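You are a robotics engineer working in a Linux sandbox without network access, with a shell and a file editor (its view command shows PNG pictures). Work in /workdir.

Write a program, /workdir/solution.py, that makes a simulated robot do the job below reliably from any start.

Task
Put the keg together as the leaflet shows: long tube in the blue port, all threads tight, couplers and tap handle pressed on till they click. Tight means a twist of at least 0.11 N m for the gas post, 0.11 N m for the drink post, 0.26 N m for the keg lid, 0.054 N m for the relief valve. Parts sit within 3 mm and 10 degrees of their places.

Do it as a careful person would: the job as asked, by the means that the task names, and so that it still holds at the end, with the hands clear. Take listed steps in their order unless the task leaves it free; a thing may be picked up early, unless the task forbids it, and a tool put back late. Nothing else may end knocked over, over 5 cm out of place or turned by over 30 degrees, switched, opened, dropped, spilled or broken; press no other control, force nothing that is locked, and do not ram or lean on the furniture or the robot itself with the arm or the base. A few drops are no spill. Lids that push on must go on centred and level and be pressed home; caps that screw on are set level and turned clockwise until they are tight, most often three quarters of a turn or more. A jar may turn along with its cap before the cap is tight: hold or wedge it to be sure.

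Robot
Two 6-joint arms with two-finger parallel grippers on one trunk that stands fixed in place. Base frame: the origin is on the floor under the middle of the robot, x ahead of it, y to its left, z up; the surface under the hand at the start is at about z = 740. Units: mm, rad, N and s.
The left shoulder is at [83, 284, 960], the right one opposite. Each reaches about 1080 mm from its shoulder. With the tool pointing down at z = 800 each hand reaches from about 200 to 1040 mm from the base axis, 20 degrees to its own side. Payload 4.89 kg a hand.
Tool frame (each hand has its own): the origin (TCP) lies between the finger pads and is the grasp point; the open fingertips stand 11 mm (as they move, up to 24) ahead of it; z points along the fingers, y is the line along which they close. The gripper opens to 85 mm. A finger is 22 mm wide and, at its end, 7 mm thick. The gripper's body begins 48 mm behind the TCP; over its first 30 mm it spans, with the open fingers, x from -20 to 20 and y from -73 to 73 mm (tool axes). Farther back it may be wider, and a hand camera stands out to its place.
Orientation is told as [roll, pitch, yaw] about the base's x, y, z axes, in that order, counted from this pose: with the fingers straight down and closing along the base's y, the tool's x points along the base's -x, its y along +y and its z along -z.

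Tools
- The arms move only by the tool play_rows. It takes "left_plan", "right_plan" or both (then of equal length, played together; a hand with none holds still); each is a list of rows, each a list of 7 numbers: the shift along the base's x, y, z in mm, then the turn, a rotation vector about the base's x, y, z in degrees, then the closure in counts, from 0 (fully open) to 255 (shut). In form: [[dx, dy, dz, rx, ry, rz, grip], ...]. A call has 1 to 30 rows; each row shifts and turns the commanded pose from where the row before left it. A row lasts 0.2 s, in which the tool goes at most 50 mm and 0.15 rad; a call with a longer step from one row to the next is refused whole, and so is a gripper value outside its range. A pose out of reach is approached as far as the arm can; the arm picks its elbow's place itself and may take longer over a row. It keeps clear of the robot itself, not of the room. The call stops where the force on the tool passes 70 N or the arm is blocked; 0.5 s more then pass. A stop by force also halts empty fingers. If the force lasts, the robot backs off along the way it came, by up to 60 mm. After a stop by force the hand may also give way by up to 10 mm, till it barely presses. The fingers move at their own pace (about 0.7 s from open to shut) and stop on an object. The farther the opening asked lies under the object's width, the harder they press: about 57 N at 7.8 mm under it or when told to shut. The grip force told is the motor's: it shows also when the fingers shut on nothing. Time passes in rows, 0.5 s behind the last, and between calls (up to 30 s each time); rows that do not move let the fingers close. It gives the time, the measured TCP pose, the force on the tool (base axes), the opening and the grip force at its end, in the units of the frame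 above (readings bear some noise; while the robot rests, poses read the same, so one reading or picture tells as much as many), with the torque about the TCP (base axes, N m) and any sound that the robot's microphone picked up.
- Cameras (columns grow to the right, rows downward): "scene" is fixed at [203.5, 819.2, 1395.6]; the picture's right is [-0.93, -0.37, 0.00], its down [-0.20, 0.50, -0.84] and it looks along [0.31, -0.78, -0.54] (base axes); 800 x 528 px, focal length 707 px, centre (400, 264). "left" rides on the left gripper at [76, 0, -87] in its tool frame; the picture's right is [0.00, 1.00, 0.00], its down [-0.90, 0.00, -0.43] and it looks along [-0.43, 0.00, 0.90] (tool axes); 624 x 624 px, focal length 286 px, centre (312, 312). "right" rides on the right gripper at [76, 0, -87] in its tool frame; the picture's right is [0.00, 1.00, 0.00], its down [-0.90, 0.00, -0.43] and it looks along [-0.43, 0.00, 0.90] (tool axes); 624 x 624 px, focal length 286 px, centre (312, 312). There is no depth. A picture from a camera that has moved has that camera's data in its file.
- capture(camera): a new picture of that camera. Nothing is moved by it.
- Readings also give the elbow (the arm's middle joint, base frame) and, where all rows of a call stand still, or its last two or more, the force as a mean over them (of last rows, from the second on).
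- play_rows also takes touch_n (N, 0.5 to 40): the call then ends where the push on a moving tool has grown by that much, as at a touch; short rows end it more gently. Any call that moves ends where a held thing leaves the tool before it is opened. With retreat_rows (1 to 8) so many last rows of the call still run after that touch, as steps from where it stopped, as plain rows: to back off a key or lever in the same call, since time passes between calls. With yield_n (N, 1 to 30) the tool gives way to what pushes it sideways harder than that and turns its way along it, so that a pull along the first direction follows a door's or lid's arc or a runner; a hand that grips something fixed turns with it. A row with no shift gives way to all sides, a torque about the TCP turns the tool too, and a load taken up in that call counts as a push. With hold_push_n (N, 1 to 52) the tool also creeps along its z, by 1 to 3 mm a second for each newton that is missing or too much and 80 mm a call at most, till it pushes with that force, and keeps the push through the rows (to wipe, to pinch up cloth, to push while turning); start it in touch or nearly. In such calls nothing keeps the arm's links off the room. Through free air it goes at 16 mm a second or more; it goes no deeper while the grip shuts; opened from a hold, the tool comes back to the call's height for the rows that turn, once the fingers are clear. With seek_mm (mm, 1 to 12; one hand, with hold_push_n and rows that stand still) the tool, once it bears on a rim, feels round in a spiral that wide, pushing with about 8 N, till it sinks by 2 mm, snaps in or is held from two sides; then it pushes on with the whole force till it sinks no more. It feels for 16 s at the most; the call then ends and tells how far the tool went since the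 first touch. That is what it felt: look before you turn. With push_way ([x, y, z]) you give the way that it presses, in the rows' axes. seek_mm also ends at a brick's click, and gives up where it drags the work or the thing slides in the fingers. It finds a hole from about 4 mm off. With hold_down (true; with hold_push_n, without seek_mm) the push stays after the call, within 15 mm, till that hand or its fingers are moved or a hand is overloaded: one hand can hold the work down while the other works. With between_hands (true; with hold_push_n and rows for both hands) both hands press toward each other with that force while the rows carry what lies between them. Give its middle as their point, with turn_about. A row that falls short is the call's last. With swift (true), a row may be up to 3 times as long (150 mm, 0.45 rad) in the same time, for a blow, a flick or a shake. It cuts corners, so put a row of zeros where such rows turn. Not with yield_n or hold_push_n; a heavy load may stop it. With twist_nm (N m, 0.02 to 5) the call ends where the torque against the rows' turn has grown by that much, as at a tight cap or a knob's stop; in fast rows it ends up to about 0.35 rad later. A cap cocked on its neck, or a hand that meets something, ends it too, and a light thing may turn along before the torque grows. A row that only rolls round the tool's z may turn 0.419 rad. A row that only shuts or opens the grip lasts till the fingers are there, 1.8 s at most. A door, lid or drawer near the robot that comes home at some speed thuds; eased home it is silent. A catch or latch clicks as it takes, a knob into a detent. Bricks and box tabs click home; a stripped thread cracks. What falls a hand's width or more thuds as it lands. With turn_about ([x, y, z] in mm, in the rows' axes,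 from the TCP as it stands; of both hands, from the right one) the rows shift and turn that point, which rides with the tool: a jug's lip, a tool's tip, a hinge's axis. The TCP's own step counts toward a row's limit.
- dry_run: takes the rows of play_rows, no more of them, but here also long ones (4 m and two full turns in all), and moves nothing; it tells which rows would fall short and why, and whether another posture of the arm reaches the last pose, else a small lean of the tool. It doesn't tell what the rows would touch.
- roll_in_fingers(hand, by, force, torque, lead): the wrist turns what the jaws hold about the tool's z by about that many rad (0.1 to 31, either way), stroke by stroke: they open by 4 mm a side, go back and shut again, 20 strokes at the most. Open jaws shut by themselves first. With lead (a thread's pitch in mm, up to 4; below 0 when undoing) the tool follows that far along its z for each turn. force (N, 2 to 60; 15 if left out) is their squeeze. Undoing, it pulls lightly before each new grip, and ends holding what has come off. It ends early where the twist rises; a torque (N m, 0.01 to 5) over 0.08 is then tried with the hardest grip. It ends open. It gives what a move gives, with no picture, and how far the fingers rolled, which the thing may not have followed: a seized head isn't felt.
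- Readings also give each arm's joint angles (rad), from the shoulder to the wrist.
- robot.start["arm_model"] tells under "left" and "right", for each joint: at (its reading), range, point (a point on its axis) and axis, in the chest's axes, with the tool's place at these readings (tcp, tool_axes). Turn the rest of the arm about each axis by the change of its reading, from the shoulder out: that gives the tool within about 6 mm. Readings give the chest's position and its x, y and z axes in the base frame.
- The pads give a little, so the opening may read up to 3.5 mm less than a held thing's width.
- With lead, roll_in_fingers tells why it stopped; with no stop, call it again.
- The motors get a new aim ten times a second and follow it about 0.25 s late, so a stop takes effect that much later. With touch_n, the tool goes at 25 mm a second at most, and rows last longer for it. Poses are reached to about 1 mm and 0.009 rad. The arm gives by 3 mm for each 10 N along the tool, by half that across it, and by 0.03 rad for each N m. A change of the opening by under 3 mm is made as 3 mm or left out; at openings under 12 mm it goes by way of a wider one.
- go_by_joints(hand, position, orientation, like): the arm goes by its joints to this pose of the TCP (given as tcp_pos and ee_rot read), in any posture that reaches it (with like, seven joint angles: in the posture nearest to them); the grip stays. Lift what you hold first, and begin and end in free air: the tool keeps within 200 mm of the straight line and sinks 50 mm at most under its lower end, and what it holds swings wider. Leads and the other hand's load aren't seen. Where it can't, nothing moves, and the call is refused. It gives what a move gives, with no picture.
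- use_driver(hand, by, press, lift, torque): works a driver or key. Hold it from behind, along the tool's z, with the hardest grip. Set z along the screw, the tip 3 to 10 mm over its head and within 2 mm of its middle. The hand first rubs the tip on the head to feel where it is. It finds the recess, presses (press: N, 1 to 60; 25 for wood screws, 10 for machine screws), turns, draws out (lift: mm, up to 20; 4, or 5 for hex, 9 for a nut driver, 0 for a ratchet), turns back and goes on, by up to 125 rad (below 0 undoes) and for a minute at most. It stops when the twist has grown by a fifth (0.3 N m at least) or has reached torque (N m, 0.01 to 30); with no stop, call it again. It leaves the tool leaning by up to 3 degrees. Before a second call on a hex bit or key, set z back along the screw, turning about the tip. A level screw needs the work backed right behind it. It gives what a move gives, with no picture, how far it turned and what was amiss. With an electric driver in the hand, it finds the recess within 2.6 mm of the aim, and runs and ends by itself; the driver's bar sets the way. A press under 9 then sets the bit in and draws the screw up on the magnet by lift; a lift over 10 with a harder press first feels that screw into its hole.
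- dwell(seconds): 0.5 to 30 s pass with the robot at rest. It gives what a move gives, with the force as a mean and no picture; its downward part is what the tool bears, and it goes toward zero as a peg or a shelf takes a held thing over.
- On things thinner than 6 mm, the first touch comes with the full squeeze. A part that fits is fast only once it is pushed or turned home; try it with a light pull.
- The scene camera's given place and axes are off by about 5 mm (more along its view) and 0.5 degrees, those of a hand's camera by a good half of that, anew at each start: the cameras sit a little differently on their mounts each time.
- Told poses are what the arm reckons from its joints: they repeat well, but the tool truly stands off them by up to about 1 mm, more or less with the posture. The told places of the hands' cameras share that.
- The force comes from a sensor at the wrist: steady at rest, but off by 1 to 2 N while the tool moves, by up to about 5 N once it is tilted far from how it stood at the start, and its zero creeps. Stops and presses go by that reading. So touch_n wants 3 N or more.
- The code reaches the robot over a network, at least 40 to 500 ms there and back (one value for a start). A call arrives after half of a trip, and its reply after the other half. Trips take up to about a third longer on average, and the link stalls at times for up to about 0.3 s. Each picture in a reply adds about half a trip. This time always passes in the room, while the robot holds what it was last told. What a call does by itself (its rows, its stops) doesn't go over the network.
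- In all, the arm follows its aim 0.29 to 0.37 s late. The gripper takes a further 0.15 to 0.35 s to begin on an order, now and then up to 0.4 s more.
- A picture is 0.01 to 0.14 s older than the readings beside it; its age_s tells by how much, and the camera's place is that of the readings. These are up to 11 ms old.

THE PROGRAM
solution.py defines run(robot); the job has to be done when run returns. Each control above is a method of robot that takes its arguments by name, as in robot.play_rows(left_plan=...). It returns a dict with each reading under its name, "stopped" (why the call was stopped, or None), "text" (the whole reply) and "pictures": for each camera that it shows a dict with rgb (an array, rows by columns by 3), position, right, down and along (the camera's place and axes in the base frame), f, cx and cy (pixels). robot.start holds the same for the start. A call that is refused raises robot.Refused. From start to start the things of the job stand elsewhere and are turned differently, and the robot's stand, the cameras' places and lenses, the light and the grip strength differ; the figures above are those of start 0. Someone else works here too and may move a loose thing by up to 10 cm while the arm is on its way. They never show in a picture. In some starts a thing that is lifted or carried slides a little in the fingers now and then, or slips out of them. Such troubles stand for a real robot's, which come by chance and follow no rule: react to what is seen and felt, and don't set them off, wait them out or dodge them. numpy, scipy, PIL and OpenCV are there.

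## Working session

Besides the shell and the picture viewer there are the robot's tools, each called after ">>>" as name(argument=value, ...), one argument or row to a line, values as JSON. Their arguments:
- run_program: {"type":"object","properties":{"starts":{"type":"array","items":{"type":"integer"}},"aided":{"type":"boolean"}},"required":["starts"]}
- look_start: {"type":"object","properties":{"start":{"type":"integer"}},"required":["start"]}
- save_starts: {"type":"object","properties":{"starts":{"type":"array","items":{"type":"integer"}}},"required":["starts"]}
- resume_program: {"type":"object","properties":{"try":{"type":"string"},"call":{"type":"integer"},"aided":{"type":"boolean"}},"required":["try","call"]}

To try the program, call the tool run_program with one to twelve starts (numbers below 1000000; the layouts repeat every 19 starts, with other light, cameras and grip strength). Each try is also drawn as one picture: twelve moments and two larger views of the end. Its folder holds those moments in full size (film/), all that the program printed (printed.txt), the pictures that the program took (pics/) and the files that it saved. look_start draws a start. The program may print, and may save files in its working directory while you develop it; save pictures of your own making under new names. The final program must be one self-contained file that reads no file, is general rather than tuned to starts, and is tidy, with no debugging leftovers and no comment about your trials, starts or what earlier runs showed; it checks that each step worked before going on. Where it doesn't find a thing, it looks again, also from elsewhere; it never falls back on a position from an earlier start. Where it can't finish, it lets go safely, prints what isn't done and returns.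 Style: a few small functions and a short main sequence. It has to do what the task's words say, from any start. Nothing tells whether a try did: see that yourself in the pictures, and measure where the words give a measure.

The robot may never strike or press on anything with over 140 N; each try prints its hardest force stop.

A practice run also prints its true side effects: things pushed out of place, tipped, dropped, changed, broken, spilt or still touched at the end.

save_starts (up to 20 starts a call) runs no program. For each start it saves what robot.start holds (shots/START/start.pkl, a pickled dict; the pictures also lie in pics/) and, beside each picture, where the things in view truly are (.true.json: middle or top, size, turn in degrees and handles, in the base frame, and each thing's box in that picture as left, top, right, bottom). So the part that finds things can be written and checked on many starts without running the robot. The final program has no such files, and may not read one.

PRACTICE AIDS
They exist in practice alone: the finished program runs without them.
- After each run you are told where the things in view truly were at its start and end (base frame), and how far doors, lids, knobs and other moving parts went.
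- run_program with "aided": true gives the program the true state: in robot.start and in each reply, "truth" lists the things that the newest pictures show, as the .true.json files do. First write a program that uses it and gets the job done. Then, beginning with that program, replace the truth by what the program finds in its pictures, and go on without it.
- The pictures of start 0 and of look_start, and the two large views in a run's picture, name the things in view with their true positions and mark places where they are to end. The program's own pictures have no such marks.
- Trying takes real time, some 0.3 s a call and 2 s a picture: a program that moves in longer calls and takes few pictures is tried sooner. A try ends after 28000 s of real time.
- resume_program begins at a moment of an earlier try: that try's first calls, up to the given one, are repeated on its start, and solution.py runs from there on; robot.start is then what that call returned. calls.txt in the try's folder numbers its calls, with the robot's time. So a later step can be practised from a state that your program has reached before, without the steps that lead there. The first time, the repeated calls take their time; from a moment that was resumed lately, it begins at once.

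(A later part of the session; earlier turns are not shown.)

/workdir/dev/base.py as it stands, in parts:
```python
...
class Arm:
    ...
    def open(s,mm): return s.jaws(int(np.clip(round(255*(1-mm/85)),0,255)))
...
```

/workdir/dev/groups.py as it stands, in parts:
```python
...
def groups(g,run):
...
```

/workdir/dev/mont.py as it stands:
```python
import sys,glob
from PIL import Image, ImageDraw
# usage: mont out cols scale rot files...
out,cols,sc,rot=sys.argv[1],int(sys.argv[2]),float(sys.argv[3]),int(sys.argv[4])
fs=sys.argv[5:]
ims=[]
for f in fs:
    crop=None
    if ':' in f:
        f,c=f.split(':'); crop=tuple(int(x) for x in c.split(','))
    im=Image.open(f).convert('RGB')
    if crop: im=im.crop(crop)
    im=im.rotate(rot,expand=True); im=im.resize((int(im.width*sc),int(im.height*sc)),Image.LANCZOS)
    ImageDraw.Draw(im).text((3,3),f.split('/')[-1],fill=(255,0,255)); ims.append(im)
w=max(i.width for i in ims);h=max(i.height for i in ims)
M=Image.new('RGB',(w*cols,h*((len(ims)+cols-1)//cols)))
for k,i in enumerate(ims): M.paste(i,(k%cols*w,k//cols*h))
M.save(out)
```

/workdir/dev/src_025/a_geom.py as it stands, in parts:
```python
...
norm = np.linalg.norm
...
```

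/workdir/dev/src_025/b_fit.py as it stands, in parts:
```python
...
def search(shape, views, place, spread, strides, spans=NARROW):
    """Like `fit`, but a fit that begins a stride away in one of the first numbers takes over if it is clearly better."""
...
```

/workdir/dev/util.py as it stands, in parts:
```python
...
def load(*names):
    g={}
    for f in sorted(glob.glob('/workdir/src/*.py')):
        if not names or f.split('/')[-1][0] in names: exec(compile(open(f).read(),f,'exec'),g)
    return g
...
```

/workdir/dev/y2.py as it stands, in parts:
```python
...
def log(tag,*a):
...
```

```bash
cd /workdir; for s in 39 55 4 5; do echo "== $s"; grep -n -B7 -A22 -m2 trouble runs/026_start$s/log.txt | grep -v "found" | cut -c1-230; done
```

```text
== 39
15-#107 t167 choice long tube left 0.0 12 14 [ 0.01 -0.01]
16-#113 t205 pre long tube 0.49 [-1.11 -0.   -0.38]
17-#115 t209 pre long tube 0.41 [-1.21  0.16 -0.39]
18-#117 t211 pre long tube 0.45 [-0.27 -0.02 -0.38]
19-#119 t213 pre long tube 0.44 [-0.04  0.25 -0.41]
20-#120 t215 grasp long tube left w 13.7 gf 26.3 lean 0
21-   #121 play_rows stopped in row 2 (left hand): the held thing left the tool; the commanded pose is now the measured one
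22:#121 t216 trouble the left arm was stopped: stopped in row 2 (left hand): the held thing left the tool; the commanded pose is now the measured one
23-#214 t354 cal 0.517 [-0.02  0.22 -0.01  0.    0.   -0.   -1.07  1.15 -0.02]
24-#235 t391 cal 0.571 [-0.28  0.33 -0.09  0.    0.    0.    1.41 -1.47  0.01]
36-   #236 dry_run every row is in reach
37-#236 t391 choice long tube left 8.0 12 14 [-7.96 -0.03]
38-#242 t428 pre long tube 0.48 [-0.83 -0.05  0.55]
39-#244 t432 pre long tube 0.47 [-0.82 -0.17  0.56]
40-#246 t435 pre long tube 0.42 [-1.14 -0.16  0.56]
41-#248 t437 pre long tube 0.46 [-1.51 -0.25  0.56]
42-#249 t438 grasp long tube left w 13.7 gf 27.5 lean 8
43-#256 t447 held long tube [-0.27 -0.1   0.25 -0.03  0.  ] 0.53 [-1.65 -0.32  0.66] tilt 0.2 T [300.0, -54.0, 967.0] z[157. 296.] tilt 0 yaw -73.0
44-#256 t447 keg [ 1.19 -1.19 -0.37] 0.52
--
175-#721 t1329 down lid [-0.2  -0.18  0.15]
176-#733 t1342 keg [ 0.18  0.04 -0.02] 0.55
177-#733 t1342 inspect lid [-0.11 -0.04 -0.1   0.24  0.04  0.  ] 0.52 T [-0.8  1.2] z[143. 173.] tilt 0 yaw -79.0
178-   #738 roll_in_fingers fingers rolled: 14.661 strokes: 6
179-   #739 roll_in_fingers fingers rolled: 0.209 strokes: 2 stopped: the twist at the wrist rose to the torque asked for
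180-#794 t1529 twist lid [0.03 0.05 0.06 0.03 0.05 0.07 0.06 0.05 0.04 0.04 0.03 0.05 0.06 0.06 0.06 0.07 0.07 0.04 0.05 0.06 0.06 0.06 0.04 0.04 0.07 0.05 0.06 0.05 0.04 0.06 0.05 0.06 0.04 0.04 0.06 0.04 0.04 0.05 0.06
181- 0.05 0.06 0.05 0.05 0.04 0.05 0.03 0.05 0.06 0.05 0.04]
182:#795 t1530 trouble the lid does not get tight
183-#878 t1658 cal 0.4 [-0.09 -0.33  0.42 -0.    0.   -0.   -0.77  0.   -0.02]
184-#896 t1701 cal 0.44 [ 0.24 -0.26  0.34 -0.   -0.   -0.    1.44 -1.15  0.01]
189-#906 t1744 keg [-0.03  0.06 -0.02] 0.55
190-#906 t1744 inspect lid [-0.09  0.08 -7.91  0.47  0.09  0.  ] 0.53 T [-0.7  1.2] z[135. 165.] tilt 0 yaw 88.0
191-   #910 roll_in_fingers fingers rolled: 2.81 strokes: 4 stopped: the twist at the wrist rose to the torque asked for
192-#918 t1797 twist lid [0.04 0.21 0.37]
193-#928 t1808 keg [0.05 0.11 0.  ] 0.56
194-#928 t1808 inspect lid [-0.21  0.14 -0.67  0.19  0.07  0.  ] 0.55 T [-0.6  1.3] z[134. 164.] tilt 0 yaw -83.0
195-   #936 dry_run every row is in reach
196-#936 t1823 choice relief valve right 3.0 12 20 [-0.  0.]
197-#943 t1837 rival 0.28 0.388
198-#943 t1837 pre relief valve 0.39 [ 1.6  -3.71 -0.02]
199-   #948 dry_run every row is in reach
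200-#948 t1847 choice relief valve right 0.0 12 20 [-0.  0.]
201-#954 t1857 rival 0.455 0.452
202-#954 t1857 pre relief valve 0.46 [ 1.85 -3.69 -0.03]
203-#956 t1860 rival 0.523 0.521
204-#956 t1860 pre relief valve 0.52 [ 1.85 -4.06 -0.05]
== 55
210-#749 t1492 pre gas coupler 0.49 [-2.33  0.47 -2.79]
211-#751 t1494 rival 0.457 0.455
212-#751 t1494 pre gas coupler 0.46 [-2.04  0.67 -2.85]
213-#753 t1497 rival 0.474 0.476
214-#753 t1497 pre gas coupler 0.47 [-1.86  0.47 -2.89]
215-#754 t1498 grasp gas coupler right w 29.5 gf 34.4 lean 0
216-   #757 play_rows stopped in row 4 (right hand): the held thing left the tool; the commanded pose is now the measured one
217:#757 t1502 trouble the right arm was stopped: stopped in row 4 (right hand): the held thing left the tool; the commanded pose is now the measured one
218-#847 t1628 cal 0.446 [ 0.14 -0.12  0.33  0.   -0.   -0.    0.19  0.02 -0.01]
219-#868 t1676 cal 0.479 [ 0.16  0.16  0.22  0.   -0.   -0.   -0.88 -0.77  0.  ]
223-   #869 dry_run every row is in reach
224-#869 t1676 choice gas coupler left 12.586 12 30 [-0.  0.]
225-#879 t1720 rival 0.388 0.385
226-#879 t1720 pre gas coupler 0.39 [-1.49  1.88 -3.75]
227-#881 t1723 rival 0.454 0.453
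228-#881 t1723 pre gas coupler 0.45 [-1.68  1.93 -3.87]
229-#883 t1726 rival 0.438 0.433
230-#883 t1726 pre gas coupler 0.44 [-1.64  1.82 -4.02]
231-#885 t1728 rival 0.39 0.377
232-#885 t1728 pre gas coupler 0.39 [-1.59  1.95 -4.21]
233-#886 t1730 grasp gas coupler left w 30.1 gf 33.8 lean 0
234-#891 t1738 held gas coupler [-0.1  -0.53  0.58  0.04 -2.21] 0.42 [-0.17 -2.82 -0.62] tilt 45.0 T [358.0, 61.0, 1068.0] z[297. 359.] tilt 46 yaw 116.0
235-#900 t1748 offer gas coupler [-0.39  0.99  0.38  0.98 -0.59  0.35] 0.52 [ 0.22 -3.53 -0.73]
236-#904 t1754 grasp gas coupler right w 25.9 gf 34.3 lean 46
237-#915 t1774 held gas coupler [-0.16 -0.56 -0.01  0.01 -1.52] 0.49 [-0.35 -2.37 -0.77] tilt 0.2 T [383.0, 137.0, 947.0] z[185. 230.] tilt 0 yaw -102.0
238-#915 t1774 keg [ 0.01 -0.23 -0.04] 0.48
239-#919 t1783 gap 0.477
== 4
157-#588 t1063 down lid [-0.19  0.12  0.02]
158-#594 t1070 keg [-0.66 -0.33  0.19] 0.49
159-#594 t1070 inspect lid [ 0.15  0.1   0.18  0.02  0.03 -0.  ] 0.49 T [1.1 0.6] z[143. 173.] tilt 0 yaw 18.0
160-   #600 roll_in_fingers fingers rolled: 14.486 strokes: 6
161-   #601 roll_in_fingers fingers rolled: 4.433 strokes: 4 stopped: the twist at the wrist rose to the torque asked for
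162-#607 t1189 twist lid [0.51]
163-#618 t1201 keg [-0.59  0.21 -4.1 ] 0.27
164:#618 t1201 trouble the keg is not where it was seen
165-#700 t1329 cal 0.352 [-0.55 -0.56  0.42 -0.    0.    0.    0.87  0.4   0.01]
166-#722 t1377 cal 0.391 [ 0.36 -0.09  0.37  0.   -0.   -0.   -0.27 -1.97  0.  ]
171-#729 t1418 keg [ 0.08  0.03 -0.06] 0.47
172-#729 t1418 inspect lid [ 0.13 -0.17 -9.29 -0.34 -0.13 -0.  ] 0.49 T [0.6 1. ] z[134. 164.] tilt 0 yaw 1.0
173-   #733 roll_in_fingers fingers rolled: 0.0 strokes: 2 stopped: the twist at the wrist rose to the torque asked for
174-#740 t1451 twist lid [0.26 0.42]
175-#749 t1461 keg [-0.11 -0.15  0.08] 0.49
176-#749 t1461 inspect lid [ 0.13 -0.07 -0.03 -0.23  0.03 -0.  ] 0.48 T [0.8 0.9] z[134. 164.] tilt 0 yaw 2.0
177-   #757 dry_run every row is in reach
178-#757 t1476 choice relief valve left 24.373 12 20 [-0.  0.]
179-#766 t1489 rival 0.265 0.441
180-#766 t1489 pre relief valve 0.44 [ 0.32  1.02 -0.02]
181-   #777 dry_run every row is in reach
182-#777 t1504 choice relief valve left 28.597 12 20 [-0.  0.]
183-#783 t1514 rival 0.376 0.377
184-#783 t1514 pre relief valve 0.38 [ 0.11  0.9  -0.04]
185-#785 t1518 rival 0.354 0.351
186-#785 t1518 pre relief valve 0.35 [ 0.04  0.9  -0.1 ]
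== 5
252-#915 t1764 held tap handle [-0.06 -0.06 -2.33  0.52 -0.  ] 0.40 [ 0.19  1.15 -1.69] tilt 44.4 T [528.0, -76.0, 1073.0] z[306. 360.] tilt 48 yaw -76.0
253-#923 t1774 offer tap handle [-0.35 -0.11 -1.19 -3.01  0.1  -0.1 ] 0.36 [0.42 0.4  0.4 ]
254-#928 t1780 grasp tap handle left w 21.6 gf 23.1 lean 47
255-#938 t1797 held tap handle [ 0.18  0.31 -0.98  0.93 -0.  ] 0.39 [-0.24 -0.83 -0.87] tilt 0.7 T [523.0, -157.0, 992.0] z[226. 278.] tilt 1 yaw -80.0
256-#938 t1797 keg [ 0.38 -0.14  0.02] 0.45
257-#942 t1809 gap 1.067
258-#948 t1814 held tap handle [-1.37 -0.66 -0.    0.05 -0.  ] 0.22 [-0.89 -1.65  0.88] tilt 0.2 T [524.0, -158.0, 993.0] z[226. 280.] tilt 5 yaw -80.0
259:#948 t1814 trouble the tap handle is not in the fingers as it should be
260-#1047 t1959 cal 0.452 [-0.32  0.19  0.79  0.    0.    0.   -0.42 -0.52 -0.  ]
261-#1072 t2021 cal 0.497 [ 0.43  0.08  0.66  0.   -0.   -0.    1.31  0.55 -0.  ]
263-   #1073 dry_run every row is in reach
264-#1073 t2021 choice tap handle right 10.5 12 17.5 [-0. -5.]
265-#1082 t2062 rival 0.223 0.221
266-#1082 t2062 pre tap handle 0.22 [ 21.03 621.05  15.08]
267:#1082 t2062 trouble the tap handle is not where it was seen
268-#1183 t2202 cal 0.445 [ 0.27 -0.34 -0.28 -0.   -0.   -0.   -1.41 -0.51 -0.01]
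269-#1201 t2256 cal 0.495 [-0.1  -0.16  0.02 -0.    0.    0.    1.31  0.53  0.  ]
271-   #1202 dry_run every row is in reach
272-#1202 t2256 choice tap handle right 3.0 12 17.5 [-0.  0.]
273-#1210 t2296 rival 0.26 0.231
274-#1210 t2296 pre tap handle 0.26 [ 21.54 628.57  15.08]
275-#1212 t2300 rival 0.244 0.243
276-#1212 t2300 pre tap handle 0.24 [ 21.75 628.08  15.07]
277-#1212 t2300 trouble the tap handle is not where it was seen
278-#1299 t2432 cal 0.449 [-0.    0.33  0.33  0.   -0.    0.   -1.43 -0.52 -0.  ]
279-#1316 t2487 cal 0.49 [ 0.01  0.03  0.09  0.   -0.    0.    1.37  0.52 -0.  ]
281-   #1317 dry_run every row is in reach
282-#1317 t2487 choice tap handle right 3.0 12 17.5 [-0.  0.]
283-#1325 t2527 rival 0.238 0.239
284-#1325 t2527 pre tap handle 0.24 [ 21.81 628.94  15.04]
285-#1325 t2527 trouble the tap handle is not where it was seen
286-#1426 t2667 cal 0.445 [ 0.09 -0.38 -0.2  -0.   -0.   -0.   -1.38 -0.47 -0.01]
287-#1451 t2726 cal 0.5 [-0.04  0.03  0.02  0.    0.    0.    1.15  0.42 -0.  ]
289-   #1459 dry_run every row is in reach
```

```bash
cd /workdir; ls runs/026_start5 | grep -n handle | head -20; grep -h "roll_in_fingers\|twist " runs/026_start*/log.txt runs/025_start4*/log.txt | cut -c1-150 | sed 's/the twist at the wrist rose to the torque asked for/TW/' ; grep -h "side\|held .* tube\|down .* tube" runs/026_start*/log.txt | cut -c1-170 | head -70
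```

```text
118:o112_pre_tap_handle.jpg
119:o113_pre_tap_handle.jpg
120:o114_pre_tap_handle.jpg
121:o115_pre_tap_handle.jpg
122:o116_held_tap_handle.jpg
123:o117_offer_tap_handle.jpg
124:o118_held_tap_handle.jpg
125:o119_held_tap_handle.jpg
126:o120_pre_tap_handle.jpg
127:o121_pre_tap_handle.jpg
128:o122_pre_tap_handle.jpg
129:o123_pre_tap_handle.jpg
130:o124_pre_tap_handle.jpg
131:o125_pre_tap_handle.jpg
132:o126_pre_tap_handle.jpg
133:o127_pre_tap_handle.jpg
134:o128_pre_tap_handle.jpg
135:o129_pre_tap_handle.jpg
136:o130_pre_tap_handle.jpg
   #518 roll_in_fingers fingers rolled: 17.628 strokes: 7
   #519 roll_in_fingers fingers rolled: 0.646 strokes: 2 stopped: TW
#533 t953 twist drink post [0.09 0.05 0.06 0.11 0.09 0.14 0.16 0.15 0.18]
   #621 roll_in_fingers fingers rolled: 17.802 strokes: 7
   #622 roll_in_fingers fingers rolled: 0.646 strokes: 2 stopped: TW
#637 t1202 twist gas post [0.11 0.12 0.07 0.09 0.11 0.14 0.16 0.14 0.13 0.18]
   #738 roll_in_fingers fingers rolled: 14.661 strokes: 6
   #739 roll_in_fingers fingers rolled: 0.209 strokes: 2 stopped: TW
#794 t1529 twist lid [0.03 0.05 0.06 0.03 0.05 0.07 0.06 0.05 0.04 0.04 0.03 0.05 0.06 0.06 0.06 0.07 0.07 0.04 0.05 0.06 0.06 0.06 0.04 0.04 0.07 0.0
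   #910 roll_in_fingers fingers rolled: 2.81 strokes: 4 stopped: TW
#918 t1797 twist lid [0.04 0.21 0.37]
   #1018 roll_in_fingers fingers rolled: 17.994 strokes: 8 stopped: TW
#1025 t2046 twist relief valve [0.09 0.1 ]
   #386 roll_in_fingers fingers rolled: 17.628 strokes: 7
   #387 roll_in_fingers fingers rolled: 0.681 strokes: 2 stopped: TW
#399 t696 twist drink post [0.1  0.11 0.1  0.1  0.11 0.15 0.17]
   #486 roll_in_fingers fingers rolled: 17.802 strokes: 7
   #487 roll_in_fingers fingers rolled: 0.681 strokes: 2 stopped: TW
#501 t936 twist gas post [0.1  0.09 0.12 0.13 0.15 0.15 0.16 0.15 0.17]
   #600 roll_in_fingers fingers rolled: 14.486 strokes: 6
   #601 roll_in_fingers fingers rolled: 4.433 strokes: 4 stopped: TW
#607 t1189 twist lid [0.51]
   #733 roll_in_fingers fingers rolled: 0.0 strokes: 2 stopped: TW
#740 t1451 twist lid [0.26 0.42]
   #849 roll_in_fingers fingers rolled: 17.628 strokes: 7
   #850 roll_in_fingers fingers rolled: 0.681 strokes: 2 stopped: TW
#857 t1714 twist relief valve [0.07 0.2 ]
   #383 roll_in_fingers fingers rolled: 18.151 strokes: 7
   #384 roll_in_fingers fingers rolled: 0.332 strokes: 2 stopped: TW
#397 t690 twist drink post [0.1  0.11 0.13 0.13 0.12 0.15 0.15 0.17]
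   #480 roll_in_fingers fingers rolled: 17.802 strokes: 7
   #481 roll_in_fingers fingers rolled: 0.681 strokes: 2 stopped: TW
#495 t929 twist gas post [0.11 0.1  0.14 0.14 0.11 0.15 0.13 0.14 0.17]
   #583 roll_in_fingers fingers rolled: 14.835 strokes: 6
   #584 roll_in_fingers fingers rolled: 3.892 strokes: 5 stopped: TW
#594 t1180 twist lid [0.04 0.16 0.16 0.17 0.39]
   #683 roll_in_fingers fingers rolled: 18.064 strokes: 8 stopped: TW
#689 t1414 twist relief valve [0.1]
   #385 roll_in_fingers fingers rolled: 17.628 strokes: 7
   #386 roll_in_fingers fingers rolled: 0.698 strokes: 2 stopped: TW
#403 t689 twist drink post [0.11 0.13 0.12 0.12 0.13 0.14 0.11 0.13 0.14 0.14 0.13 0.19]
   #480 roll_in_fingers fingers rolled: 17.453 strokes: 7
   #481 roll_in_fingers fingers rolled: 0.681 strokes: 2 stopped: TW
#493 t914 twist gas post [0.12 0.12 0.14 0.14 0.16 0.16 0.17]
   #584 roll_in_fingers fingers rolled: 14.486 strokes: 6
   #585 roll_in_fingers fingers rolled: 4.346 strokes: 5 stopped: TW
#595 t1171 twist lid [0.13 0.2  0.26 0.3  0.42]
   #720 roll_in_fingers fingers rolled: 17.628 strokes: 7
   #721 roll_in_fingers fingers rolled: 0.681 strokes: 2 stopped: TW
#729 t1459 twist relief valve [0.09 0.09 0.1 ]
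   #356 roll_in_fingers fingers rolled: 17.977 strokes: 7
   #357 roll_in_fingers fingers rolled: 0.489 strokes: 2 stopped: TW
#371 t707 twist drink post [0.12 0.11 0.12 0.14 0.15 0.16 0.16 0.16 0.17]
   #449 roll_in_fingers fingers rolled: 17.802 strokes: 7
   #450 roll_in_fingers fingers rolled: 0.663 strokes: 2 stopped: TW
#463 t948 twist gas post [0.1  0.11 0.12 0.12 0.14 0.11 0.15 0.18]
   #549 roll_in_fingers fingers rolled: 14.835 strokes: 6
   #550 roll_in_fingers fingers rolled: 3.875 strokes: 4 stopped: TW
#556 t1192 twist lid [0.38]
   #802 roll_in_fingers fingers rolled: 18.047 strokes: 8 stopped: TW
#810 t1700 twist relief valve [0.09 0.09 0.1 ]
   #381 roll_in_fingers fingers rolled: 17.977 strokes: 7
   #382 roll_in_fingers fingers rolled: 0.698 strokes: 2 stopped: TW
#404 t803 twist drink post [0.11 0.11 0.11 0.14 0.11 0.14 0.14 0.14 0.1  0.08 0.02 0.11 0.08 0.13 0.15 0.16 0.19]
   #506 roll_in_fingers fingers rolled: 17.802 strokes: 7
   #507 roll_in_fingers fingers rolled: 0.681 strokes: 2 stopped: TW
#518 t1078 twist gas post [0.12 0.12 0.14 0.15 0.16 0.17]
   #619 roll_in_fingers fingers rolled: 14.661 strokes: 6
   #620 roll_in_fingers fingers rolled: 4.171 strokes: 6 stopped: TW
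#626 t1365 twist lid [0.42]
   #717 roll_in_fingers fingers rolled: 17.925 strokes: 8 stopped: TW
#724 t1614 twist relief valve [0.09 0.1 ]
#256 t447 held long tube [-0.27 -0.1   0.25 -0.03  0.  ] 0.53 [-1.65 -0.32  0.66] tilt 0.2 T [300.0, -54.0, 967.0] z[157. 296.] tilt 0 yaw -73.0
#264 t458 side [-1.09  0.82  0.97  0.26] 0.53
#265 t458 held long tube [ 1.45 -0.02 -2.35 -0.33  0.  ] 0.55 [ 0.1  -0.29 -1.47] tilt 0.3 T [300.0, -54.0, 967.0] z[157. 296.] tilt 0 yaw -73.0
#269 t461 side [-1.08  0.83  0.94  0.21] 0.53
#270 t461 held long tube [ 0.34  0.41  0.07 -0.01  0.  ] 0.58 [-0.92 -0.52 -1.33] tilt 0.2 T [302.0, -54.0, 965.0] z[155. 294.] tilt 1 yaw -73.0
#279 t487 down long tube [0.41 0.23 2.33]
#321 t544 held short tube [-1.23  0.54  0.28  0.1   0.  ] 0.51 [-0.32 -1.43  0.55] tilt 0.0 T [428.0, -49.0, 925.0] z[156. 214.] tilt 1 yaw 83.0
#326 t552 side [ 1.09  0.59 -0.2  -0.25] 0.49
#327 t552 held short tube [ 0.02  0.04 -0.02  0.01  0.  ] 0.51 [-0.3  -1.47  0.53] tilt 0.0 T [428.0, -49.0, 925.0] z[156. 214.] tilt 1 yaw 83.0
#329 t554 side [ 1.05  0.43 -0.32 -0.21] 0.49
#330 t554 held short tube [ 0.2   0.39  0.11 -0.22  0.  ] 0.52 [-0.1  -1.85  0.03] tilt 0.2 T [426.0, -48.0, 925.0] z[157. 214.] tilt 1 yaw 83.0
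#338 t571 down short tube [-0.85 -0.07 -0.08]
#134 t224 held long tube [-0.35 -0.61  0.67  0.07  0.  ] 0.51 [-0.09 -0.08  1.18] tilt 0.0 T [500.0, 127.0, 967.0] z[157. 296.] tilt 0 yaw -94.0
#138 t230 side [ 1.46 -0.82  0.43  0.11] 0.47
#139 t230 held long tube [ 0.82  0.52 -1.16 -0.05  0.  ] 0.54 [ 0.73  0.4  -0.99] tilt 0.0 T [500.0, 128.0, 966.0] z[157. 296.] tilt 0 yaw -94.0
#141 t231 side [ 1.53 -0.8   0.48  0.11] 0.47
#142 t231 held long tube [ 0.21 -0.32 -0.06  0.07  0.  ] 0.55 [ 0.74  0.42 -0.94] tilt 0.1 T [499.0, 128.0, 966.0] z[157. 296.] tilt 0 yaw -94.0
#154 t259 down long tube [-0.07 -0.21  0.74]
#190 t305 held short tube [-0.66 -0.18  0.95  0.43  0.  ] 0.51 [-0.61  0.3   1.21] tilt 0.5 T [487.0, 5.0, 925.0] z[157. 214.] tilt 1 yaw -124.0
#195 t312 side [ 1.28 -0.5  -0.04 -0.2 ] 0.50
#196 t312 held short tube [ 0.15  0.01 -0.38  0.28  0.  ] 0.52 [-0.45  0.29  0.82] tilt 0.7 T [487.0, 5.0, 925.0] z[157. 214.] tilt 1 yaw -124.0
#199 t314 side [ 1.17 -0.52  0.02 -0.12] 0.50
#200 t314 held short tube [ 0.35  0.26 -0.86 -0.26  0.  ] 0.53 [ 0.72 -0.05 -0.01] tilt 0.1 T [487.0, 5.0, 926.0] z[158. 215.] tilt 1 yaw -124.0
#204 t327 down short tube [ 0.04 -0.24  0.26]
#131 t218 held long tube [-0.93  0.17 -0.28  0.01  0.  ] 0.54 [ 0.37 -0.92  0.17] tilt 0.3 T [526.0, -158.0, 967.0] z[157. 296.] tilt 0 yaw -102.0
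#134 t224 side [-0.44 -2.1  -0.12  0.02] 0.49
#135 t224 held long tube [-0.13  0.02  0.01  0.07  0.  ] 0.57 [ 0.25 -0.94  0.17] tilt 0.3 T [526.0, -158.0, 967.0] z[157. 296.] tilt 0 yaw -102.0
#137 t226 side [-0.36 -2.07 -0.08  0.  ] 0.48
#138 t226 held long tube [-0.08  0.38  0.33 -0.09  0.  ] 0.59 [ 0.34 -0.67  0.5 ] tilt 0.2 T [525.0, -156.0, 967.0] z[157. 296.] tilt 0 yaw -102.0
#146 t250 down long tube [-0.77  0.68  0.09]
#185 t301 held short tube [ 0.    0.36  0.44 -0.05  0.  ] 0.43 [-0.01 -1.17  0.97] tilt 0.1 T [532.0, -33.0, 926.0] z[157. 214.] tilt 1 yaw 72.0
#193 t310 side [ 0.65 -1.5  -0.37  0.12] 0.46
#194 t310 held short tube [ 0.42  0.2  -0.81 -0.19  0.  ] 0.50 [ 0.4  -1.37  0.15] tilt 0.3 T [532.0, -33.0, 926.0] z[157. 214.] tilt 1 yaw 72.0
#198 t314 side [ 0.63 -1.5  -0.42  0.12] 0.46
#199 t314 held short tube [ 0.12 -0.24 -0.46 -0.08  0.  ] 0.47 [ 0.98 -0.36 -0.21] tilt 0.1 T [533.0, -33.0, 925.0] z[156. 214.] tilt 1 yaw 72.0
#203 t326 down short tube [0.12 0.09 1.15]
#154 t244 held long tube [-1.42  0.22 -0.65  1.31  0.  ] 0.45 [-0.59  0.31 -0.57] tilt 1.6 T [355.0, 17.0, 966.0] z[157. 296.] tilt 0 yaw 151.0
#159 t250 side [-1.47  0.4   0.2   0.09] 0.49
#160 t250 held long tube [ 0.09 -0.14 -0.47 -1.9   0.  ] 0.53 [-0.99  0.46 -1.02] tilt 0.3 T [355.0, 17.0, 966.0] z[157. 296.] tilt 0 yaw 151.0
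#162 t252 side [-1.43  0.37  0.1   0.1 ] 0.48
#163 t252 held long tube [-0.27 -0.07  0.41  0.13 -0.  ] 0.51 [-1.67  0.69 -0.79] tilt 0.4 T [354.0, 16.0, 965.0] z[156. 295.] tilt 1 yaw 151.0
#170 t275 down long tube [-0.15  0.35  0.65]
#205 t319 held short tube [-0.56 -0.26  0.46 -0.32  0.  ] 0.49 [-1.7   0.9   0.73] tilt 0.4 T [377.0, 138.0, 926.0] z[158. 215.] tilt 0 yaw 143.0
#211 t327 side [-0.47  0.32  0.17  0.25] 0.44
#212 t327 held short tube [ 0.39  0.11 -0.38 -0.03  0.  ] 0.47 [-1.31  0.79  0.35] tilt 0.4 T [377.0, 138.0, 926.0] z[158. 215.] tilt 0 yaw 143.0
#215 t329 side [-0.54  0.37  0.19  0.3 ] 0.44
#216 t329 held short tube [-0.26 -0.26 -0.62  0.06  0.  ] 0.46 [-1.18  0.6  -0.05] tilt 0.3 T [376.0, 138.0, 926.0] z[158. 215.] tilt 1 yaw 143.0
#221 t343 down short tube [ 0.21 -0.01 -0.1 ]
```

```bash
cd /workdir; python3 dev/mont.py view/m.png 4 0.8 0 runs/026_start5/o11[6789]_*.jpg; grep -h "grasp\|gap" runs/026_start*/log.txt | awk '{$1="";$2="";print}' | sort | cut -c1-70 | grep -i "handle"
```

```text
  grasp tap handle left w 21.6 gf 20.8 lean 45
  grasp tap handle left w 21.6 gf 23.1 lean 47
  grasp tap handle left w 21.6 gf 28.3 lean 44
  grasp tap handle left w 21.6 gf 33.3 lean 45
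  grasp tap handle right w 17.6 gf 25.0 lean 7
  grasp tap handle right w 18.0 gf 33.7 lean 0
  grasp tap handle right w 18.0 gf 33.8 lean 14
  grasp tap handle right w 18.0 gf 41.8 lean 0
```

View /workdir/view/m.png

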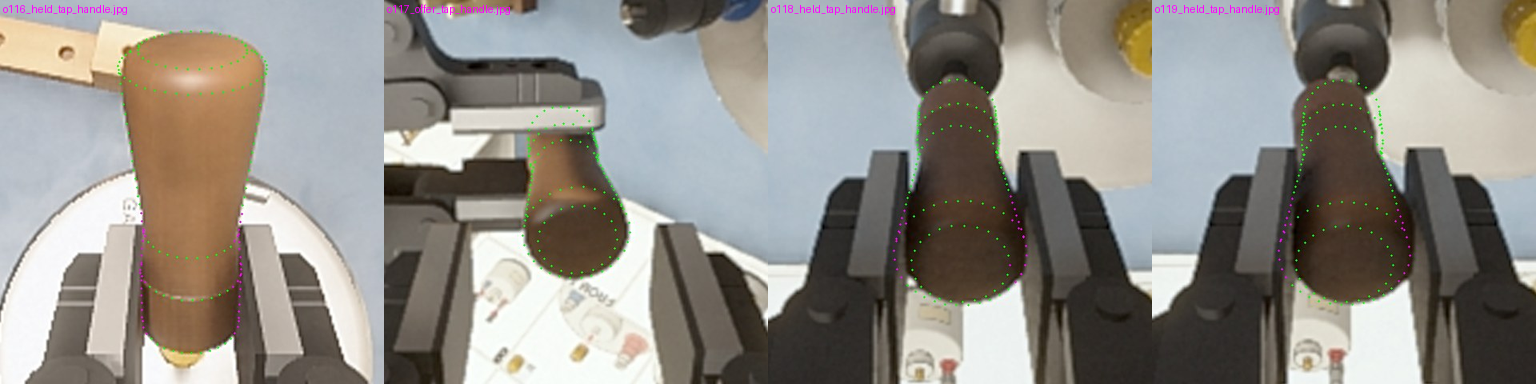

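```bash
cd /workdir; cat dev/v5.py; python3 - <<'EOF'
import re,glob,collections,json,numpy as np
d=collections.defaultdict(list)
for f in glob.glob('runs/02[0-6]_*/log.txt'):
    for l in open(f):
        m=re.match(r'#\d+ t\d+ (pre|held|offer|inspect|keg|cal|side) ([a-z ]*)(.*)',l)
        if not m: continue
        tag,k,rest=m.groups()
        if tag=='pre':
            a=float(rest.split()[0]); e=np.array(rest.split('[')[1].split(']')[0].split(),float)
            if np.linalg.norm(e)<8: d[tag,k].append(a)
        elif tag=='cal': d[tag,k].append(float(rest.split()[0]))
        else: d[tag,k].append(float(rest.split(']')[1].split()[0]))
for k,v in sorted(d.items()): print(k,len(v),np.round(np.sort(v)[:5],2),np.median(v))
mx=[]
for s in glob.glob('shots/*'):
    T=[]
    for f in glob.glob(s+'/pics/*.true.json')+glob.glob(s+'/*.true.json'):
        j=json.load(open(f)); T+=j.get('things',j) if isinstance(j,dict) else j
    k=[t for t in T if t['name']=='small keg'][0]
    P=[t for t in T if re.search('tube$|poppet|post|gasket|keg lid|valve|coupler|tap handle',t['name'])]
    mx.append((round(max(np.hypot(*np.subtract(t['centre'],k['centre'])[:2]) for t in P)),min(t['centre'][0] for t in P),max(t['centre'][0] for t in P),min(t['centre'][1] for t in P),max(t['centre'][1] for t in P)))
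print(sorted(mx))
EOF
```

```text
import os; os.environ['OMP_NUM_THREADS']=os.environ['OPENBLAS_NUM_THREADS']='1'
from util import *
import cv2,resource; cv2.setNumThreads(1)
g=load(); ap=g['apply']; NAMES={'long tube':'long dip tube','short tube':'short gas tube','poppet':'sprung poppet','gasket':'neck gasket','lid':'keg lid'}
for run in sys.argv[1:]:
    t=time.time(); V,T,cal=shots(g,run); far=[g['study'](v) for v in list(V.values())[:20]]; keg=cal['left'][1]; del V
    for v in far: v.ignore(g['skin'](g['KEG'][:1],keg))
    mat,ground=g['carve'](far,keg); bare=cv2.blur(np.float32(ground==740),(61,61)); print(run,'%.0f s'%(time.time()-t))
    for k in (g['RELIEF_VALVE'],g['DRINK_POST'],g['SPRUNG_POPPET'],g['GREY_COUPLER']):
        t=time.time(); f=g['locate'](k,far,k.rests,mat&~g['near'](keg[:3,3],88.5))
        print('  ',k.name,'%.0f s'%(time.time()-t),[(round(float(m),3),tuple(int(a) for a in p[:2,3]),round(float(bare[g['cells'](ap(p,[0,0,k.mark]))]),2)) for m,p in f[:5]])
    print(resource.getrusage(0).ru_maxrss//1024,'MB')
('cal', '') 126 [0.3  0.3  0.35 0.38 0.38] 0.5075000000000001
('held', 'drink post ') 35 [0.37 0.38 0.38 0.4  0.42] 0.54
('held', 'gas coupler ') 28 [0.35 0.38 0.4  0.4  0.42] 0.485
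('held', 'gas post ') 35 [0.36 0.37 0.38 0.4  0.41] 0.55
('held', 'gasket ') 12 [0.43 0.54 0.54 0.57 0.57] 0.59
('held', 'lid ') 12 [0.42 0.45 0.47 0.51 0.53] 0.535
('held', 'long tube ') 36 [0.41 0.42 0.45 0.48 0.49] 0.54
('held', 'poppet ') 44 [0.37 0.38 0.39 0.41 0.42] 0.48
('held', 'relief valve ') 31 [0.34 0.36 0.38 0.41 0.41] 0.47
('held', 'short tube ') 26 [0.43 0.46 0.47 0.47 0.49] 0.51
('held', 'tap coupler ') 28 [0.34 0.38 0.39 0.41 0.41] 0.45
('held', 'tap handle ') 28 [0.22 0.36 0.36 0.38 0.38] 0.44
('inspect', 'drink post ') 26 [0.34 0.37 0.37 0.38 0.38] 0.5
('inspect', 'gas coupler ') 20 [0.43 0.44 0.44 0.44 0.46] 0.485
('inspect', 'gas post ') 26 [0.35 0.37 0.38 0.38 0.39] 0.48
('inspect', 'gasket ') 12 [0.52 0.53 0.55 0.56 0.57] 0.595
('inspect', 'lid ') 29 [0.47 0.47 0.47 0.47 0.47] 0.5
('inspect', 'long tube ') 14 [0.4  0.41 0.42 0.45 0.46] 0.51
('inspect', 'poppet ') 26 [0.42 0.44 0.46 0.47 0.48] 0.515
('inspect', 'relief valve ') 20 [0.43 0.43 0.44 0.46 0.46] 0.52
('inspect', 'short tube ') 13 [0.39 0.44 0.44 0.46 0.46] 0.47
('inspect', 'tap coupler ') 20 [0.44 0.44 0.44 0.45 0.45] 0.485
('inspect', 'tap handle ') 18 [0.36 0.36 0.36 0.37 0.38] 0.415
('keg', '') 457 [0.21 0.27 0.28 0.28 0.3 ] 0.46
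('offer', 'drink post ') 13 [0.35 0.38 0.39 0.41 0.45] 0.47
('offer', 'gas coupler ') 10 [0.43 0.44 0.47 0.47 0.49] 0.495
('offer', 'gas post ') 13 [0.37 0.38 0.4  0.4  0.45] 0.48
('offer', 'relief valve ') 11 [0.4  0.42 0.44 0.44 0.44] 0.46
('offer', 'tap coupler ') 10 [0.39 0.41 0.43 0.43 0.43] 0.43
('offer', 'tap handle ') 10 [0.36 0.37 0.37 0.38 0.39] 0.39
('pre', 'drink post ') 44 [0.36 0.36 0.36 0.37 0.38] 0.46
('pre', 'gas coupler ') 40 [0.37 0.39 0.39 0.39 0.43] 0.475
('pre', 'gas post ') 44 [0.38 0.39 0.4  0.4  0.42] 0.475
('pre', 'gasket ') 42 [0.55 0.55 0.57 0.57 0.57] 0.635
('pre', 'lid ') 43 [0.39 0.4  0.41 0.42 0.44] 0.57
('pre', 'long tube ') 60 [0.35 0.36 0.36 0.37 0.38] 0.45
('pre', 'poppet ') 88 [0.37 0.38 0.38 0.38 0.39] 0.47
('pre', 'relief valve ') 55 [0.3  0.32 0.32 0.34 0.34] 0.44
('pre', 'short tube ') 68 [0.1  0.11 0.12 0.12 0.13] 0.475
('pre', 'tap coupler ') 20 [0.4  0.4  0.41 0.42 0.44] 0.49
('pre', 'tap handle ') 36 [0.41 0.43 0.44 0.44 0.44] 0.5
('side', '') 16 [0.44 0.44 0.46 0.46 0.47] 0.485
[(269, 225.0, 560.0, -169.0, 290.0), (270, 363.0, 729.0, -357.0, 152.0), (279, 274.0, 628.0, -197.0, 239.0), (283, 319.0, 651.0, -358.0, 188.0), (285, 200.0, 559.0, -268.0, 226.0), (291, 230.0, 599.0, -298.0, 187.0), (293, 257.0, 601.0, -176.0, 345.0), (299, 237.0, 544.0, -192.0, 240.0), (299, 458.0, 710.0, -197.0, 302.0), (300, 291.0, 651.0, -269.0, 249.0), (305, 298.0, 685.0, -274.0, 222.0), (305, 414.0, 763.0, -234.0, 296.0), (307, 243.0, 557.0, -222.0, 322.0), (310, 303.0, 628.0, -336.0, 180.0), (317, 284.0, 631.0, -243.0, 254.0), (323, 330.0, 662.0, -316.0, 178.0), (323, 365.0, 727.0, -269.0, 216.0), (325, 315.0, 702.0, -261.0, 212.0), (334, 255.0, 662.0, -334.0, 142.0)]
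```

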